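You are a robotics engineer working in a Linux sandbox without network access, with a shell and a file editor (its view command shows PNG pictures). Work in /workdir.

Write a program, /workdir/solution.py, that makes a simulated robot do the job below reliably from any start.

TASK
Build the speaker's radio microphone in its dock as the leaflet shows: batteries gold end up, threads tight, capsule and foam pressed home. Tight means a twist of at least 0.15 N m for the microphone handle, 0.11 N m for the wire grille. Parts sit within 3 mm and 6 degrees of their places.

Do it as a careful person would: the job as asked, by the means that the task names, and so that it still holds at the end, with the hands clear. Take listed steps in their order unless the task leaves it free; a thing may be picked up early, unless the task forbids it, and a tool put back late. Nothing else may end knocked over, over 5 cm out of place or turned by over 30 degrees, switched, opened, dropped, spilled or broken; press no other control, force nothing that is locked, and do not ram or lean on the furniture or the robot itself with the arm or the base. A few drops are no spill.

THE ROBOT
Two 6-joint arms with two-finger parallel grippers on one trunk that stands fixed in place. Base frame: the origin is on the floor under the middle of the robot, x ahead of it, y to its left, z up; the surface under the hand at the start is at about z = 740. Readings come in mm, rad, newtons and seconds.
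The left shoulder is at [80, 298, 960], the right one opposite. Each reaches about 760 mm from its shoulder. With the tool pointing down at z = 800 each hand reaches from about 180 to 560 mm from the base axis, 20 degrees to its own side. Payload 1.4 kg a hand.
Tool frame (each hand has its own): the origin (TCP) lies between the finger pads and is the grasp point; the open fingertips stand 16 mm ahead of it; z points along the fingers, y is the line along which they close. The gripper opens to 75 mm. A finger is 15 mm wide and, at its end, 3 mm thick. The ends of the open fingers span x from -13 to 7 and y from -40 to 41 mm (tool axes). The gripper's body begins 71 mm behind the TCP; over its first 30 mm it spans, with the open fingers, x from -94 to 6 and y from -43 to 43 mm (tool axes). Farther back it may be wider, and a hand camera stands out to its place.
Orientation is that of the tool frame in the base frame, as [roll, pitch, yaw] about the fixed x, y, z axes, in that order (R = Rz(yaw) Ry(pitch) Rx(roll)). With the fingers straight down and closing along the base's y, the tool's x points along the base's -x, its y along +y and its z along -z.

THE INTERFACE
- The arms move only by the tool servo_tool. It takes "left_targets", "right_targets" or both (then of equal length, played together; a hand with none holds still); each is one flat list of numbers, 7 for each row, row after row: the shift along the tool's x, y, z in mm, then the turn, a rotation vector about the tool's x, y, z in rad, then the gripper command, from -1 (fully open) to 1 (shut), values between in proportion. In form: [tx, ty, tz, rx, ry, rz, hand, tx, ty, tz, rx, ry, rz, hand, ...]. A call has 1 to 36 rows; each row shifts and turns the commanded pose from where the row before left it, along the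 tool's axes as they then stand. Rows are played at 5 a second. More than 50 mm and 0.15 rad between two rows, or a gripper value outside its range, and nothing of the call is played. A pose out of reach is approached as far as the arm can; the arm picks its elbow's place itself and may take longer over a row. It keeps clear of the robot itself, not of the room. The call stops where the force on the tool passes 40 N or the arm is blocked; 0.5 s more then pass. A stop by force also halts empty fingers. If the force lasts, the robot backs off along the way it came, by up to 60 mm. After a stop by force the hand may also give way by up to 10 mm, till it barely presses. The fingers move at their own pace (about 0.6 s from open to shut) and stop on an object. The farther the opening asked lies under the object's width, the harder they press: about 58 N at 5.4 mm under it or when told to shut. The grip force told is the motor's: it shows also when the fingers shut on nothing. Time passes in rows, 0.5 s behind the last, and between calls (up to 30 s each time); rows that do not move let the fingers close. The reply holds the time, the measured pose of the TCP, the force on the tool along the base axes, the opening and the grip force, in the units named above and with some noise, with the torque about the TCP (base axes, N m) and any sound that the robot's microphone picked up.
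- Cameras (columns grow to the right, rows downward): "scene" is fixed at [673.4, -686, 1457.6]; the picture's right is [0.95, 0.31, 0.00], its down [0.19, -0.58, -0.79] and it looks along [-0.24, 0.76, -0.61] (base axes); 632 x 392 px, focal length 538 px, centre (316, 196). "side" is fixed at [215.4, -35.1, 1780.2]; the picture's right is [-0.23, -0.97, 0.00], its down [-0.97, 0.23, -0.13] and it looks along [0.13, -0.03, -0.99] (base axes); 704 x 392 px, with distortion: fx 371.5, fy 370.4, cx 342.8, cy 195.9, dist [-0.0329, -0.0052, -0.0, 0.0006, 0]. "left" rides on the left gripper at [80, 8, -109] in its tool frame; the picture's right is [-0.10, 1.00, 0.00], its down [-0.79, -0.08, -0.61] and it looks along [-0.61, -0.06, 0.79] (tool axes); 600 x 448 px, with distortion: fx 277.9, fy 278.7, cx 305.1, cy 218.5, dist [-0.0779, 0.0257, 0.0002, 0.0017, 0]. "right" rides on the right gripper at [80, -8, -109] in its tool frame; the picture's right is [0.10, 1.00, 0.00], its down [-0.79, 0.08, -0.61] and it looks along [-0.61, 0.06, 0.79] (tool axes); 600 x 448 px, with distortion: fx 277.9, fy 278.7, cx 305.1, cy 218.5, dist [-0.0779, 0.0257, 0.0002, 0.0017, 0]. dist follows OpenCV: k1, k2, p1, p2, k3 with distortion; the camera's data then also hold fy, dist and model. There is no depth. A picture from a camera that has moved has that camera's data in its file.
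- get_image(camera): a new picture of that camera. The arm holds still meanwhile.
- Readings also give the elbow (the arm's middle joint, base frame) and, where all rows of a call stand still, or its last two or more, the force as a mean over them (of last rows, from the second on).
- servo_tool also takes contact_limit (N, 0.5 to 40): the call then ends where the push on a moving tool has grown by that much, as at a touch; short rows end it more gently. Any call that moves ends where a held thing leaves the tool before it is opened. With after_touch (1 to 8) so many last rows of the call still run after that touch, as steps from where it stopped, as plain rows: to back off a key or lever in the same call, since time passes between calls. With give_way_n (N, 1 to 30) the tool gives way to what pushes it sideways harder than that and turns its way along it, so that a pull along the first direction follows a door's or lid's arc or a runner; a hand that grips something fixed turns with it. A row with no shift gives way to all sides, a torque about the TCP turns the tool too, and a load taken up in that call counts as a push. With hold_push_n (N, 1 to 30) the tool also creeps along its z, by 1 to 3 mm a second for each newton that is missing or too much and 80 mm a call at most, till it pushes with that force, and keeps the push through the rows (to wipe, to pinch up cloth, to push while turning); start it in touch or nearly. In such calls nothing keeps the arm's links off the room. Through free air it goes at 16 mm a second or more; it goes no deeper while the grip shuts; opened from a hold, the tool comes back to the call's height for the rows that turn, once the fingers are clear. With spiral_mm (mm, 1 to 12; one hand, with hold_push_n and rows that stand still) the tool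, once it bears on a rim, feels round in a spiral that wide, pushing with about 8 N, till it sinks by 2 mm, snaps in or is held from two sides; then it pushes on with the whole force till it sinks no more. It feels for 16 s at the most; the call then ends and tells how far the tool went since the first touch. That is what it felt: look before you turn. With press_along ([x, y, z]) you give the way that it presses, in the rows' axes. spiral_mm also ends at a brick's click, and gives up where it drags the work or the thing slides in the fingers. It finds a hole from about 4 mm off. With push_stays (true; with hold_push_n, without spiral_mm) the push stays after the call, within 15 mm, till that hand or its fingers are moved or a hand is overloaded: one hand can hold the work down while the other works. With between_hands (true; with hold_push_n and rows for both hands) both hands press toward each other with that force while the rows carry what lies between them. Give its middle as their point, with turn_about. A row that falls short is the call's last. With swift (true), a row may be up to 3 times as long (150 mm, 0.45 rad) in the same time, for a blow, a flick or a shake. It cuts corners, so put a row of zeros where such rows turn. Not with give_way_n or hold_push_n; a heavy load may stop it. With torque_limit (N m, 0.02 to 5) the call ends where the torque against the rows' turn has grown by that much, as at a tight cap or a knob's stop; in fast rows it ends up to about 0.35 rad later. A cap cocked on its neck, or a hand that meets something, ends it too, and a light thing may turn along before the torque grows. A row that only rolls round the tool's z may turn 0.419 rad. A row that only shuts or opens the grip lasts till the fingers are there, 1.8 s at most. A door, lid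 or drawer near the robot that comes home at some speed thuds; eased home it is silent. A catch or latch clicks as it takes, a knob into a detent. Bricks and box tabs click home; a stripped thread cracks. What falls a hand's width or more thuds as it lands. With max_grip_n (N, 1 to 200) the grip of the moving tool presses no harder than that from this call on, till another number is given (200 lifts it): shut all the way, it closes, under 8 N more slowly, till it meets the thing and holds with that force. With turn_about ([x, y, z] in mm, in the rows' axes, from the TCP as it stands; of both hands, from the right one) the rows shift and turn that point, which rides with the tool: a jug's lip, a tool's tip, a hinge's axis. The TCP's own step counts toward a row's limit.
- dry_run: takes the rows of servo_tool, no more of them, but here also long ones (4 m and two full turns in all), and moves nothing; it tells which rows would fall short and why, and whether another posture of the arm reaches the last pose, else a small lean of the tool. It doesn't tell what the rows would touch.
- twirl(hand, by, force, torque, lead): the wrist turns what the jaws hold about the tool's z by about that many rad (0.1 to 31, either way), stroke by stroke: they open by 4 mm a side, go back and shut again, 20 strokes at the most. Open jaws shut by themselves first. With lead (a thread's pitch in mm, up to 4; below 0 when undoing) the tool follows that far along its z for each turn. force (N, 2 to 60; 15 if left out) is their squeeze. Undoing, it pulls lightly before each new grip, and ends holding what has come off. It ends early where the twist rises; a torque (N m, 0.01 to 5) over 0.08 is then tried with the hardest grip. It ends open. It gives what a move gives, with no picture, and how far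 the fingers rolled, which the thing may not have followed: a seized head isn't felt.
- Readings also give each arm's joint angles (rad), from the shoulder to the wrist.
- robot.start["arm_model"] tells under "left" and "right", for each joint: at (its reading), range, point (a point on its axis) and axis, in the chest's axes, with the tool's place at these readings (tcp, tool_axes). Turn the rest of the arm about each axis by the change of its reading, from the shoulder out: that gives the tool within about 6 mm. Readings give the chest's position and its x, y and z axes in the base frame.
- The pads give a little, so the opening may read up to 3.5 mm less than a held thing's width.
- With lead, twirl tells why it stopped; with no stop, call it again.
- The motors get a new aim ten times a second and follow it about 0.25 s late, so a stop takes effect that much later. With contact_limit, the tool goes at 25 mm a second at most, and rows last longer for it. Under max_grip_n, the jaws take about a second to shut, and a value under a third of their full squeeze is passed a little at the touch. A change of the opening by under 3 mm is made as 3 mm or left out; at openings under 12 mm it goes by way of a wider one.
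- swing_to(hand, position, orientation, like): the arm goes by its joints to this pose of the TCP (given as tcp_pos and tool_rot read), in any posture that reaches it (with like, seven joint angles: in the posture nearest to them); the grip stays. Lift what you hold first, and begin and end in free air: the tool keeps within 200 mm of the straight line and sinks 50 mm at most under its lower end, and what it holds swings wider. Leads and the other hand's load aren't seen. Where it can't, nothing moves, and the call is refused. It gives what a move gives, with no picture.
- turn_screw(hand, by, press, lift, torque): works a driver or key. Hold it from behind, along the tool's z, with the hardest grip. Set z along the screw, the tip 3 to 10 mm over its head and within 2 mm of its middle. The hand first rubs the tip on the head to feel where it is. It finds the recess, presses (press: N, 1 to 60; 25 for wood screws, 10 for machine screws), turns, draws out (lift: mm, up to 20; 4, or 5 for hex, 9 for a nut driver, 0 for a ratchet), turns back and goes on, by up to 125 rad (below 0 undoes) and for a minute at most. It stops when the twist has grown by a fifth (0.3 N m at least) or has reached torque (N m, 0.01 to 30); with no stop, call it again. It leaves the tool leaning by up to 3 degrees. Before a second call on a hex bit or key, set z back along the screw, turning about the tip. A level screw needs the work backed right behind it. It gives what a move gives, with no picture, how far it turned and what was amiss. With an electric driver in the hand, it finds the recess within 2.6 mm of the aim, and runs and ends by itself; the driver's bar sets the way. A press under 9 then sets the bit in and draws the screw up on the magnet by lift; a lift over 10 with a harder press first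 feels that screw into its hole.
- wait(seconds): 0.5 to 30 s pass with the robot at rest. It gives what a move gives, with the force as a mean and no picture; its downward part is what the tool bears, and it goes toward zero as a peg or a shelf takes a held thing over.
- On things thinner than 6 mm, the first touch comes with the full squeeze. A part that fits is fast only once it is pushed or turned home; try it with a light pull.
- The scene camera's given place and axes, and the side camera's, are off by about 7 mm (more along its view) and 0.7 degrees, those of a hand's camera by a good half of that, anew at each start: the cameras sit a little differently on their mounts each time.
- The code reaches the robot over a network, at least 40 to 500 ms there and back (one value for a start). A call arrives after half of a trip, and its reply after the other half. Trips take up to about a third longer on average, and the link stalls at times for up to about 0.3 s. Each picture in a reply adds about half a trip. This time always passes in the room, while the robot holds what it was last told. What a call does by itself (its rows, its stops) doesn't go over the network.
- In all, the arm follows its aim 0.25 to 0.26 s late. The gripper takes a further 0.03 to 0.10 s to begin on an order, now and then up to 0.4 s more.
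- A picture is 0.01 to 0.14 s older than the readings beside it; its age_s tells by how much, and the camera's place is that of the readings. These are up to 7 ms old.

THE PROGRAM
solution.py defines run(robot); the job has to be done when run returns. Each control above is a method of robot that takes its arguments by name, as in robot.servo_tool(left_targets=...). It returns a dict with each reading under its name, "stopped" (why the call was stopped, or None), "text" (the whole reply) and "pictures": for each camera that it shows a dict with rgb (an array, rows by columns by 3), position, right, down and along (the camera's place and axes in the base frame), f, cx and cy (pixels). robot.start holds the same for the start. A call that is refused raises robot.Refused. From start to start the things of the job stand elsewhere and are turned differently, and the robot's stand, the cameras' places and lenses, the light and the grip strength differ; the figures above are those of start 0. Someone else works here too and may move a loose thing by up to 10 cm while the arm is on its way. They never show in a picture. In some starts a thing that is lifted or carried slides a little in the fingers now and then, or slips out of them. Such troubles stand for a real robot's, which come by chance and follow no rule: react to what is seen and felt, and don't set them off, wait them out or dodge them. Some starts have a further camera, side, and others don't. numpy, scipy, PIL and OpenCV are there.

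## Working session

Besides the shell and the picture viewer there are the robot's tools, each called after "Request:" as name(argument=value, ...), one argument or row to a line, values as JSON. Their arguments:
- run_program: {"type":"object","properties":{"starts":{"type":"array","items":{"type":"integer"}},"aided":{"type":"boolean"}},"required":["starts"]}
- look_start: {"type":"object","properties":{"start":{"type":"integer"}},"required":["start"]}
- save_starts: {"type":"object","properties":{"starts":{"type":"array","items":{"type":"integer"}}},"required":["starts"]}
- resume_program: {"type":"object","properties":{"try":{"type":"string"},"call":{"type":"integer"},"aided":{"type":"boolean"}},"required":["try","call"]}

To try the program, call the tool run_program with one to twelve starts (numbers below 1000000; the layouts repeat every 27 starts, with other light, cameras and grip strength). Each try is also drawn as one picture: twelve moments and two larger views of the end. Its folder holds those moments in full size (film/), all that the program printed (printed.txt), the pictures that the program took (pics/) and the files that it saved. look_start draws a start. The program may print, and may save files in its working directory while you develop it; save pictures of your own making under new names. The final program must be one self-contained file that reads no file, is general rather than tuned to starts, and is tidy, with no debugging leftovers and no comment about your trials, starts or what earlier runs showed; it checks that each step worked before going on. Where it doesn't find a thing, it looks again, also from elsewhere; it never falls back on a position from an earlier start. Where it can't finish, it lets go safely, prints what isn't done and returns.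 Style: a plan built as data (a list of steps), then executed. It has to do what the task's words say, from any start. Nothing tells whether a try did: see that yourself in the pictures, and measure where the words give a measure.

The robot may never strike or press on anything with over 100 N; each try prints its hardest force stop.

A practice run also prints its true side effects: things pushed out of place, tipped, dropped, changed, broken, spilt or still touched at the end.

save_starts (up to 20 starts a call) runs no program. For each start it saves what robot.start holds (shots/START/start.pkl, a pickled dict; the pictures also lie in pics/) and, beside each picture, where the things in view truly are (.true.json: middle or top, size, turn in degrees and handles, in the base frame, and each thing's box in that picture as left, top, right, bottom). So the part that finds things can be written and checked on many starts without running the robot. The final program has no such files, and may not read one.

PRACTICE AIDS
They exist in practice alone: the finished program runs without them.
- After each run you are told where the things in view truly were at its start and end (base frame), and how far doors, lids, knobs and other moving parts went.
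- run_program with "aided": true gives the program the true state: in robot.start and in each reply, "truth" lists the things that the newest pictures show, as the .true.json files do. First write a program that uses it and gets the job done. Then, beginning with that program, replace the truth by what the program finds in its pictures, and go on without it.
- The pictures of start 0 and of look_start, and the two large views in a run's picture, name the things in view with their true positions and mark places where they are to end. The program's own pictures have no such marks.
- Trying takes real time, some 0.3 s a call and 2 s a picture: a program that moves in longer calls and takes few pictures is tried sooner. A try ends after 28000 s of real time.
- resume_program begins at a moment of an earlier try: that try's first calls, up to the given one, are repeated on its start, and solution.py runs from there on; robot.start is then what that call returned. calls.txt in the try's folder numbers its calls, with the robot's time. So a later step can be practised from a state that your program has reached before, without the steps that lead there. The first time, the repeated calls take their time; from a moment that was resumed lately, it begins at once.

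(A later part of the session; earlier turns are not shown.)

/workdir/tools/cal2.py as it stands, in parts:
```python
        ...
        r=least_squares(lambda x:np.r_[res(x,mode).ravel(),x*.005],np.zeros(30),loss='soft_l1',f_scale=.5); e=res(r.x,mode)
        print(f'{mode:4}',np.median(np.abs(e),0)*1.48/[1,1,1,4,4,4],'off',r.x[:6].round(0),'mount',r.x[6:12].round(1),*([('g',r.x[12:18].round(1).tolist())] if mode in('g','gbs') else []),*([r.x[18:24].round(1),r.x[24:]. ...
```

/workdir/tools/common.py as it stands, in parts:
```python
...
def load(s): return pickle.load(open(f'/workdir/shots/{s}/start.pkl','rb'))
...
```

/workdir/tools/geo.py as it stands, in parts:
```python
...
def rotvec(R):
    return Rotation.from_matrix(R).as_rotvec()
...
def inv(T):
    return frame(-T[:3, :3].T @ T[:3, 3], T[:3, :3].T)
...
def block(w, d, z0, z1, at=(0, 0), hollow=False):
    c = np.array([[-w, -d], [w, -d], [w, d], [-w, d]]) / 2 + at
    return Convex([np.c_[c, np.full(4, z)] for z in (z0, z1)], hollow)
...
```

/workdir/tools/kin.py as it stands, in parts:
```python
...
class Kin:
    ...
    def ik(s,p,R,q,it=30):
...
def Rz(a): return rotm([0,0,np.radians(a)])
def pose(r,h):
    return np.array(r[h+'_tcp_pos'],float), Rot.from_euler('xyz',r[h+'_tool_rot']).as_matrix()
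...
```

```bash
cd /workdir; cat > tools/cal3.py <<'E'
import sys; sys.path.insert(0,'/workdir/tools')
from fit0 import *; from kin import Kin,J
np.set_printoptions(precision=1,suppress=True,linewidth=190)
FD,MT=pickle.load(open('view/fing.pkl','rb'))
sets=pickle.load(open('view/cal1.pkl','rb'))
def data(S,h):
    K=Kin(load(S['s'])['arm_model'][h]); V=[v for v in S['views'] if v[0]==h]
    Q=np.array([K.ik(*pose(v[1],h),np.array(v[1][h+'_joint angles'])[J])[0] for v in V])
    return K,V,Q,[v[2]@inv(MT[S['s'],h]) for v in V]
if __name__=='__main__':
    K,V,Q,T=data(sets[1],'right')
    for i in np.argsort(Q[:,0]):
        p,R=pose(V[i][1],'right'); w=rotvec(T[i][:3,:3]@R.T); R1=Rz(np.degrees(Q[i,0]))
        print((Q[i]*10).round().astype(int),p.round().astype(int),'dp',T[i][:3,3]-p,'w',np.degrees(w),'| j1 frame',R1.T@(T[i][:3,3]-p),np.degrees(R1.T@w))
E
python3 tools/cal3.py | awk 'NR%3!=0'
```

```text
[-5  0 23  5  8 -8] [ 372 -358  894] dp [  4.6  12.7 -11.7] w [0.4 5.2 1.9] | j1 frame [ -1.7  13.4 -11.7] [-2.1  4.8  1.9]
[ -1   5  14  12  11 -16] [ 467 -303  902] dp [ 0.6  6.3 -4.3] w [-1.   5.2  3. ] | j1 frame [-0.1  6.3 -4.3] [-1.6  5.1  3. ]
[ -1   5  15  12  11 -15] [ 464 -301  908] dp [ 0.8  4.1 -4.3] w [-1.2  5.3  2.7] | j1 frame [ 0.4  4.2 -4.3] [-1.8  5.2  2.7]
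[  0   5  15  12  14 -13] [ 441 -324  912] dp [ 0.3  3.3 -2. ] w [-1.5  6.1  3.2] | j1 frame [ 0.2  3.3 -2. ] [-1.7  6.   3.2]
[  0   1  22   3   9 -11] [ 423 -232  882] dp [  2.5   1.7 -15.9] w [-2.4  5.2  1.7] | j1 frame [  2.5   1.8 -15.9] [-2.5  5.1  1.7]
[  0   1  23   2   9 -11] [ 422 -230  877] dp [  2.8   0.2 -16.2] w [-2.5  5.2  1.6] | j1 frame [  2.8   0.3 -16.2] [-2.5  5.2  1.6]
[  2   2  19   8  14 -12] [ 401 -252  896] dp [-0.2 -2.9 -6.8] w [-3.3  5.8  2.9] | j1 frame [-0.7 -2.9 -6.8] [-2.2  6.3  2.9]
[ 2  2 21  4  9 -8] [ 412 -163  892] dp [  1.9  -3.  -15.2] w [-3.7  4.8  2. ] | j1 frame [  1.4  -3.3 -15.2] [-2.8  5.4  2. ]
[ 2  6 15  9 14  8] [ 456 -157  886] dp [-2.9 -5.2 -8.4] w [-3.5  5.8  2.9] | j1 frame [-3.9 -4.5 -8.4] [-2.2  6.4  2.9]
[ 2  5 15  9 14  8] [ 450 -158  881] dp [-2.8 -5.4 -8. ] w [-3.4  5.8  2.9] | j1 frame [-3.8 -4.7 -8. ] [-2.2  6.3  2.9]
[ 2  8  8 14 16  1] [ 503 -202  929] dp [-1.2 -4.1 -2.8] w [-3.2  4.9  2.9] | j1 frame [-2.1 -3.8 -2.8] [-2.2  5.5  2.9]
[ 2  8  8 14 16  1] [ 503 -202  929] dp [-2.  -4.4 -3.7] w [-3.3  5.2  3. ] | j1 frame [-2.8 -3.9 -3.7] [-2.1  5.8  3. ]
[ 2  7 12 13 16 -2] [ 453 -220  907] dp [ 0.7 -5.4  0.8] w [-3.2  5.9  3.1] | j1 frame [-0.5 -5.4  0.8] [-1.8  6.4  3.1]
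[ 2  7 12 13 16 -2] [ 448 -219  901] dp [ 0.4 -6.4  0.5] w [-3.1  6.1  3.1] | j1 frame [-1.1 -6.4  0.5] [-1.7  6.7  3.1]
[  3   6  14  10  10 -13] [ 466 -133  875] dp [-0.1 -5.9 -7.6] w [-3.7  4.7  2.7] | j1 frame [-1.7 -5.7 -7.6] [-2.2  5.5  2.7]
[  3   7  12  12  16 -11] [ 474 -211  901] dp [ 2.4 -5.2 -0.4] w [-3.7  5.7  3.1] | j1 frame [ 0.7 -5.7 -0.4] [-1.8  6.5  3.1]
[ 3  9 10 13 16  4] [ 462 -136  875] dp [ -0.8 -11.2  -2.5] w [-4.   5.6  3.1] | j1 frame [ -4.6 -10.2  -2.5] [-1.8  6.7  3.1]
[ 3  9 10 13 16  4] [ 457 -137  866] dp [ -1.1 -11.3  -1.6] w [-3.9  5.8  3. ] | j1 frame [ -4.9 -10.2  -1.6] [-1.7  6.8  3. ]
[  4   9   9  14  17 -10] [ 489 -187  901] dp [ 4.  -7.3 -0.7] w [-4.3  5.8  2.9] | j1 frame [ 0.9 -8.2 -0.7] [-1.7  6.9  2.9]
[ 5  4 17 10 13  2] [ 336 -103  909] dp [  3.6 -14.2  -3.6] w [-4.7  4.5  2.9] | j1 frame [ -3.3 -14.2  -3.6] [-2.1  6.1  2.9]
[ 5  8 12 13 15  8] [375 -71 872] dp [  2.4 -13.4  -0.4] w [-4.4  4.9  3.5] | j1 frame [ -4.3 -12.9  -0.4] [-1.5  6.4  3.5]
[  5   5  16   9  17 -10] [ 443 -156  879] dp [10.7 -8.   1.3] w [-4.9  4.2  2.8] | j1 frame [  5.4 -12.2   1.3] [-2.3  6.1  2.8]
[ 6  7 14  8 16  0] [438 -60 850] dp [  1.5 -15.   -7.3] w [-5.8  4.7  3. ] | j1 frame [ -6.7 -13.5  -7.3] [-2.4  7.1  3. ]
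[ 6  5 17 10 16 12] [334 -53 849] dp [  3.4 -17.2  -3.8] w [-5.4  4.7  3.5] | j1 frame [ -7.3 -15.9  -3.8] [-1.6  7.   3.5]
[ 7  6 14 12 16  3] [349 -54 898] dp [  6.  -16.8  -1.5] w [-5.7  4.2  3.3] | j1 frame [ -5.7 -16.8  -1.5] [-1.9  6.8  3.3]
[ 7  5 15  8 12 -8] [398  12 907] dp [  6.4 -17.  -14.1] w [-6.4  3.2  2.3] | j1 frame [ -5.5 -17.3 -14.1] [-3.   6.5  2.3]
[ 7  9  9 14 16  0] [374 -28 891] dp [  9.  -18.   -0.8] w [-5.8  3.8  3. ] | j1 frame [ -5.1 -19.5  -0.8] [-1.9  6.6  3. ]
[ 7  8 10 14 21 13] [412 -52 912] dp [  6.2 -16.7  -0.4] w [-6.6  4.9  2.7] | j1 frame [ -6.7 -16.5  -0.4] [-1.6  8.1  2.7]
[  9   8  10  13  13 -11] [341  76 914] dp [  9.2 -20.3  -8.2] w [-7.2  1.7  2.9] | j1 frame [-10.7 -19.6  -8.2] [-2.9  6.8  2.9]
[10  6 14  9 16 -5] [342  59 903] dp [  9.8 -21.8 -11.9] w [-8.1  2.3  2.9] | j1 frame [-12.5 -20.4 -11.9] [-2.7  8.   2.9]
```

```bash
cd /workdir; cat > tools/cal4.py <<'E'
import sys; sys.path.insert(0,'/workdir/tools')
from cal3 import *
np.set_printoptions(precision=2,suppress=True,linewidth=190)
def grav(K,q):
    p,R,A,P=K.fk(q,True)
    pts=[(1,(P[1]+P[2])/2,1.5),(2,(P[2]+P[3])/2,1.0),(3,P[4],.45),(4,P[5],.4),(5,p+R@[-35,0,-90],.7)]
    return np.array([sum(m*np.cross(c-P[j],[0,0,-9.81])@A[j] for l,c,m in pts if l>=j) for j in range(6)])/1000
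# params: off6, base t3, base r3, tool t3, tool r3, grav6, backlash6, scale6, sin6, cos6
def fit(K,Q,T,mode,sg):
    G=np.array([grav(K,q) for q in Q]); F=[np.ones_like(Q),G,sg,Q-Q.mean(0),np.sign(G)]
    sig=np.r_[[.1]*6,[.01*('g' in mode)]*6,[.005*('b' in mode)]*6,[.02*('s' in mode)]*6,[.005*('G' in mode)]*6,[50]*3,[.02*('r' in mode)]*3,[1.]*3,[.005]*3]+1e-7
    x=np.zeros(len(sig)); W=np.r_[[1]*3,[230]*3]
    for it in range(8):
        A=[];b=[]
        for i,q in enumerate(Q):
            f=np.array([f[i] for f in F]); p,R,Jm=K.jac(q+(x[:30].reshape(5,6)*f).sum(0))
            c=K.pt[0]; Rb=rot(x[33:36]); p=c+Rb@(p-c)+x[30:33]+R@x[36:39]; R=Rb@R@rot(x[39:42])
            Z=np.zeros((3,3)); I=np.eye(3)
            A.append(np.hstack([Jm*k for k in f]+[np.block([[I,np.cross(I,p-c).T,R,Z],[Z,I,Z,R]])])*W[:,None])
            b.append(np.r_[T[i][:3,3]-p,rotvec(T[i][:3,:3]@R.T)]*W)
        A=np.vstack(A); e=np.array(b); b=e.ravel(); w=np.repeat(1/(1+(e**2).sum(1)/(9 if it>2 else 1e4)),6)/.5**2
        x+=np.linalg.solve(A.T@(A*w[:,None])+np.diag(sig**-2),A.T@(w*b)-x/sig**2)
    return x,e/W*[1,1,1,57.3,57.3,57.3]
if __name__=='__main__':
 for S in sets:
  for h in ('left','right'):
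    K,V,Q,T=data(S,h); sg=np.sign(np.diff(Q,axis=0,prepend=Q[:1])); print('==',S['s'],h)
    for mode in ('','g','gr','gb','gs','gb'):
        x,e=fit(K,Q,T,mode,sg)
        print(f'{mode:4}',np.median(np.abs(e),0)*1.48,end=' ')
        if mode=='g': print('off',(x[:6]*1e3).round(),'base',x[30:33].round(1),'g',(x[6:12]*1e3).round(1),'tool',x[36:39].round(1),(x[39:]*1e3).round(1),end='')
        if mode=='gr': print((x[33:36]*1e3).round(1),end='')
        if mode=='gb': print((x[12:18]*1e3).round(1),end='')
        if mode=='gs': print((x[18:24]*1e3).round(1),end='')
        print()
E
sed -i "s/for mode in ('','g','gr','gb','gs','gb')/for mode in ('','g','gr','gb','gs')/" tools/cal4.py; time OMP_NUM_THREADS=1 python3 tools/cal4.py
```

```text
== 5 left
     [0.56 1.02 0.7  0.22 0.27 0.18] 
g    [0.79 0.92 0.7  0.23 0.18 0.17] off [ -4. -10.   9. -29.  -1.   9.] base [-5.9  0.1  0.5] g [ 0.   1.  -1.   5.4  2.  -0.6] tool [-0.4  0.  -2.1] [-0.9 -0.4 -0.1]
gr   [0.79 0.82 0.34 0.06 0.12 0.18] [ -1.9 -16.9  -4.6]
gb   [0.51 0.45 0.68 0.25 0.2  0.16] [-1.9 -0.   1.1 -0.1 -0.3 -0.2]
gs   [0.83 0.84 0.7  0.23 0.17 0.15] [-0.6  6.8  0.2  3.4 -3.2  1.1]
== 5 right
     [0.46 1.19 0.91 0.19 0.14 0.21] 
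g    [0.46 1.07 0.73 0.14 0.14 0.18] off [ -5. -17.   8. -29. -13.   1.] base [-5.6 -0.9  1.2] g [ 0.   1.3 -0.8  9.  14.9  4.8] tool [-0.3  0.2  0.7] [ 0.6  1.  -0.2]
gr   [0.42 1.   0.62 0.12 0.14 0.18] [ -2.8 -11.2   2.7]
gb   [0.43 0.7  0.73 0.11 0.14 0.09] [-1.7  0.1  0.2  0.3 -0.7 -0.9]
gs   [0.37 0.96 0.76 0.13 0.16 0.15] [ -1.7   3.8   0.   11.6 -11.5  -1.1]
== 12 left
     [0.83 1.21 0.99 0.09 0.17 0.13] 
g    [0.87 0.76 0.8  0.17 0.12 0.13] off [ -8.   2. -22.  10. -14. -36.] base [ 4.7 -0.2  2.8] g [0.  0.4 5.4 5.8 2.2 1.9] tool [ 0.1 -0.5 -0.2] [ 1.8 -1.4  0.7]
gr   [0.9  0.68 0.41 0.12 0.09 0.18] [  3.2 -10.1  -0.5]
gb   [0.64 0.52 0.67 0.14 0.11 0.14] [-2.1  0.1  0.8  1.  -0.8 -0.5]
gs   [0.64 0.67 0.64 0.15 0.1  0.1 ] [-3.6  7.7  5.1 10.4  0.9 -0.6]
== 12 right
     [1.08 1.36 1.35 0.14 0.21 0.13] 
g    [0.62 1.15 1.29 0.17 0.23 0.14] off [ 14. -21.  -1. 121.  31. -41.] base [25.9  1.9 -8.4] g [ 0.   1.8 -0.9 14.   2.8 -2. ] tool [-0.5 -0.5  0.3] [2.  0.  0.5]
gr   [0.55 0.87 0.65 0.11 0.15 0.14] [ -5.7 -13.1 -77.8]
gb   [0.65 0.97 1.23 0.22 0.22 0.16] [-1.1 -0.6 -0.7 -1.3 -0.8 -0.8]
gs   [0.56 1.11 1.41 0.18 0.23 0.17] [ -4.1  31.4  -0.5 -15.9   5.4  -0.3]
== 22 left
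     [0.74 0.96 0.49 0.28 0.14 0.17] 
g    [0.45 0.97 0.45 0.19 0.08 0.17] off [  4. -12.  12. -66.  22.  -2.] base [-14.8  -1.3   1. ] g [ 0.   1.  -1.8  7.9  7.  -0.6] tool [-0.9 -0.  -1. ] [1.6 3.8 0. ]
gr   [0.53 0.9  0.38 0.13 0.11 0.18] [-1.9 -9.3  4.3]
gb   [0.62 0.68 0.41 0.2  0.09 0.1 ] [-1.7 -0.7  0.1 -0.4 -0.4 -0.7]
gs   [0.54 0.97 0.47 0.22 0.1  0.15] [-2.   1.2 -1.2  1.2 -2.9 -0.4]
== 22 right
     [0.44 1.02 1.19 0.19 0.32 0.16] 
g    [0.55 0.86 1.36 0.15 0.22 0.15] off [ -8. -13.   9.  78. -18. -78.] base [16.6  3.1 -7.2] g [ 0.   1.2 -3.1 14.3 11.2  1.2] tool [-0.7  0.1  0.1] [-2.9 -0.1 -0.3]
gr   [0.77 0.91 0.47 0.14 0.19 0.16] [-7.8 -4.8 -5.6]
gb   [0.56 0.77 1.16 0.15 0.21 0.16] [-1.4 -0.9 -0.5  0.5 -0.4  0.1]
gs   [0.47 0.81 1.25 0.14 0.21 0.16] [ -0.9  10.1  -2.7   1.6 -10.3  -0. ]
real	0m2.795s
user	0m2.756s
sys	0m0.036s
```

```bash
cd /workdir; ls -la . tools runs; cat solution.py
```

```text
.:
total 40
drwxr-xr-x  8 agent agent 4096 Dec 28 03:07 .
drwxr-xr-x 22 root  root  4096 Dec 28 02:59 ..
drwxr-xr-x  2 agent agent 4096 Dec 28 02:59 pics
drwxr-xr-x  8 agent agent 4096 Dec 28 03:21 runs
drwxr-xr-x 42 agent agent 4096 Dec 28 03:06 shots
-rw-r--r--  1 agent agent 1248 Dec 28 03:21 solution.py
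drwxr-xr-x  3 agent agent 4096 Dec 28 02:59 start0
drwxr-xr-x  3 agent agent 4096 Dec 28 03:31 tools
drwxr-xr-x  2 agent agent 4096 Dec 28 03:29 view

runs:
total 32
drwxr-xr-x 8 agent agent 4096 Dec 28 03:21 .
drwxr-xr-x 8 agent agent 4096 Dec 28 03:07 ..
drwxr-xr-x 4 agent agent 4096 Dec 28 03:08 003_start0
drwxr-xr-x 4 agent agent 4096 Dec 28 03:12 004_start0
drwxr-xr-x 4 agent agent 4096 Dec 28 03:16 005_start0
drwxr-xr-x 4 agent agent 4096 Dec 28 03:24 006_start12
drwxr-xr-x 4 agent agent 4096 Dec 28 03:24 006_start22
drwxr-xr-x 4 agent agent 4096 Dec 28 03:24 006_start5

tools:
total 92
drwxr-xr-x 3 agent agent  4096 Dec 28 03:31 .
drwxr-xr-x 8 agent agent  4096 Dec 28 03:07 ..
drwxr-xr-x 2 agent agent  4096 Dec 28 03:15 __pycache__
-rw-r--r-- 1 agent agent  4198 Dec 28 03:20 ba0.py
-rw-r--r-- 1 agent agent  4121 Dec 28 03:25 bafing.py
-rw-r--r-- 1 agent agent  1562 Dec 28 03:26 cal1.py
-rw-r--r-- 1 agent agent  1884 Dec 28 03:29 cal2.py
-rw-r--r-- 1 agent agent   812 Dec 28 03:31 cal3.py
-rw-r--r-- 1 agent agent  2167 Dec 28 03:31 cal4.py
-rw-r--r-- 1 agent agent  1009 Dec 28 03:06 common.py
-rw-r--r-- 1 agent agent  1231 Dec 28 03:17 crops.py
-rw-r--r-- 1 agent agent  2065 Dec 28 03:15 exp.py
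-rw-r--r-- 1 agent agent  4515 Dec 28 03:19 fit0.py
-rw-r--r-- 1 agent agent  1091 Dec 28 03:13 fric.py
-rw-r--r-- 1 agent agent 10001 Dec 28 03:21 geo.py
-rw-r--r-- 1 agent agent  1887 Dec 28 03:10 kin.py
-rw-r--r-- 1 agent agent  1302 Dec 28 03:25 mounts.py
-rw-r--r-- 1 agent agent  1099 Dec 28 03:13 reach.py
import sys
sys.path.insert(0,'/workdir/tools')
from exp import *
def run(robot):
    x=X(robot); rng=np.random.default_rng(int(abs(robot.start['left_tcp_pos'][0])*10))
    x.go('left',[280,380,980],DOWN); x.go('right',[280,-380,980],DOWN)
    x.pic('scene'); x.pic('side')
    names=[n for n in x.T if any(k in n for k in ('dock','barrel','ring','handle','capsule','grille','foam','battery','holder'))]
    for h,sg in (('left',1),('right',-1)):
        k=0
        for _ in range(3000):
            if k>=32: break
            n=names[rng.integers(len(names))]; c=x.c(n)
            R=Rz(x.radial(h,c)+rng.uniform(-80,80))@Ry(-rng.choice([0,0,-10,15,30,45]))@Rx(rng.choice([0,0,0,15,-15]))@DOWN
            p=c-R@np.array([rng.uniform(-25,15),0,rng.uniform(60,190)])
            cam=p+R@[80,0,-109]
            if p[2]<850 or cam[2]<880 or p[0]>540 or min(p[0],cam[0])<200 or p[1]*sg<-80 or not x.ok(h,p,R): continue
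            x.g[h]=float(rng.choice([-1,-1,-.5,0,.5,.8]))
            if x.go(h,p,R) is None: continue
            x.pic(h,n); k+=1
            if k%4==0:
                for _ in range(2):
                    x.go(h,p+rng.normal(size=3)*4,R); x.pic(h,'small')
        x.g[h]=-1
        x.go(h,[280,sg*380,980],DOWN)
    x.save()
```

```bash
cd /workdir; cat tools/kin.py tools/exp.py tools/common.py
```

```text
import numpy as np
from scipy.spatial.transform import Rotation as Rot
J=[0,1,3,4,5,6]
def rotm(v): return Rot.from_rotvec(v).as_matrix()
class Kin:
    def __init__(s,m,chest=(0,0,960.)):
        s.at=np.array(m['at'])[J]; s.ax=np.array(m['axis'])[J]; s.ax/=np.linalg.norm(s.ax,axis=1)[:,None]
        s.pt=np.array(m['point'])[J]+chest; s.rng=np.array(m['range'])[J]
        s.p=np.array(m['tcp'])+chest; s.R=Rot.from_matrix(np.array(m['tool_axes']).T).as_matrix()
    def fk(s,q,full=False):
        R=np.eye(3); t=np.zeros(3); A=[];P=[]
        for i in range(6):
            A.append(R@s.ax[i]); P.append(R@s.pt[i]+t)
            Ri=rotm(s.ax[i]*(q[i]-s.at[i])); t=t+R@(s.pt[i]-Ri@s.pt[i]); R=R@Ri
        if full: return R@s.p+t,R@s.R,np.array(A),np.array(P)
        return R@s.p+t,R@s.R
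    def jac(s,q):
        p,R,A,P=s.fk(q,True)
        return p,R,np.vstack([np.cross(A,p-P).T,A.T])
    def ik(s,p,R,q,it=30):
        q=np.array(q,float)
        for _ in range(it):
            p0,R0,Jm=s.jac(q)
            e=np.r_[p-p0,200*Rot.from_matrix(R@R0.T).as_rotvec()]
            if np.abs(e).max()<1e-3: break
            Jm[3:]*=200
            d=np.linalg.solve(Jm.T@Jm+1e-1*np.eye(6),Jm.T@e)
            q=q+d*min(1,0.4/np.abs(d).max())
        return q,np.abs(e).max()
DOWN=np.diag([-1.,1,-1])
def Rx(a): return rotm([np.radians(a),0,0])
def Ry(a): return rotm([0,np.radians(a),0])
def Rz(a): return rotm([0,0,np.radians(a)])
def pose(r,h):
    return np.array(r[h+'_tcp_pos'],float), Rot.from_euler('xyz',r[h+'_tool_rot']).as_matrix()
def rows(p0,R0,p1,R1,g,step=40,ang=0.13):
    rv=Rot.from_matrix(R0.T@R1).as_rotvec()
    n=int(max(1,np.ceil(np.linalg.norm(p1-p0)/step),np.ceil(np.linalg.norm(rv)/ang)))
    out=[];R=R0
    for i in range(n):
        out+=list(R.T@(p1-p0)/n)+list(rv/n)+[g]
        R=R@Rot.from_rotvec(rv/n).as_matrix()
    return [float(x) for x in out]
import sys,os,pickle
sys.path.insert(0,'/workdir/tools')
from kin import *
np.set_printoptions(precision=1,suppress=True,linewidth=170)
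class X:
    def __init__(s,robot):
        s.robot=robot; s.r=robot.start; s.log=[]; s.g={'left':-1,'right':-1}
        m=robot.start.get('arm_model') or pickle.load(open('/workdir/shots/0/start.pkl','rb'))['arm_model']
        s.K={h:Kin(m[h]) for h in s.g}
        s.T={}
        s.note(robot.start)
    def note(s,r):
        t=r.get('truth') or []
        for n in set(x['name'] for x in t): s.T[n]=[x for x in t if x['name']==n]
    def c(s,n,i=0): return np.array(s.T[n][i]['centre'],float)
    def q(s,h): return np.array(s.r[h+'_joint angles'])[J]
    def servo(s,h,rw,**k):
        while rw:
            s.r=s.robot.servo_tool(**{h+'_targets':rw[:252]},**k); rw=rw[252:]
            if s.r['stopped']: print('stopped',s.r['stopped']); break
        return s.r
    def ok(s,h,p,R):
        K=s.K[h]; q,e=K.ik(np.array(p,float),R,s.q(h),60)
        return e<0.1 and (q>K.rng[:,0]+0.02).all() and (q<K.rng[:,1]-0.02).all()
    def go(s,h,p,R,step=40,fine=0,**k):
        p=np.array(p,float)
        if not s.ok(h,p,R): print('UNREACHABLE',h,p); return None
        for i in range(1+fine):
            s.servo(h,rows(*pose(s.r,h),p,R,s.g[h],step),**k)
            if s.r['stopped'] or np.linalg.norm(pose(s.r,h)[0]-p)<0.8: break
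        return s.r
    def grip(s,h,g,**k):
        s.g[h]=g; s.servo(h,[0,0,0,0,0,0,g]*2,**k); print('grip',s.r[h+'_gripper_width'],s.r[h+'_grip_force'])
    def pic(s,cam,tag=''):
        r=s.robot.get_image(camera=cam); s.note(r)
        s.log.append(dict(cam=cam,tag=tag,pic=r['pictures'][cam],r={k:v for k,v in s.r.items() if k!='pictures'},truth=r.get('truth')))
        return r['pictures'][cam]
    def save(s): pickle.dump(s.log,open('log.pkl','wb'))
    def radial(s,h,p): return np.degrees(np.arctan2(p[1]-(300 if h=='left' else -300),p[0]-60))
    def show(s,*names):
        for n in names:
            for t in s.T[n]: print('  ',n,t['centre'],t['yaw'],t['tilt'],t['foot_top_z'])
import pickle, json, glob, os, numpy as np, cv2
from PIL import Image
def load(s): return pickle.load(open(f'/workdir/shots/{s}/start.pkl','rb'))
def truth(s):
    out={}
    L=[]
    for f in glob.glob(f'/workdir/shots/{s}/pics/*.true.json'):
        for t in json.load(open(f))['things']:
            k=(t['name'],tuple(t['centre']))
            if k not in out: out[k]=t; L.append(t)
    return L
NAMES=['microphone dock','battery barrel','slim battery','six-sided ring','channel ring','microphone handle','microphone capsule','wire grille','foam windscreen','cell holder']
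def sheet(ims,cols,path,scale=1):
    h=max(i.shape[0] for i in ims); w=max(i.shape[1] for i in ims)
    rows=(len(ims)+cols-1)//cols
    S=np.zeros((rows*h,cols*w,3),np.uint8)
    for n,i in enumerate(ims):
        S[n//cols*h:n//cols*h+i.shape[0],n%cols*w:n%cols*w+i.shape[1]]=i
    if scale!=1: S=cv2.resize(S,None,fx=scale,fy=scale,interpolation=cv2.INTER_CUBIC if scale>1 else cv2.INTER_AREA)
    Image.fromarray(S).save(path)
```

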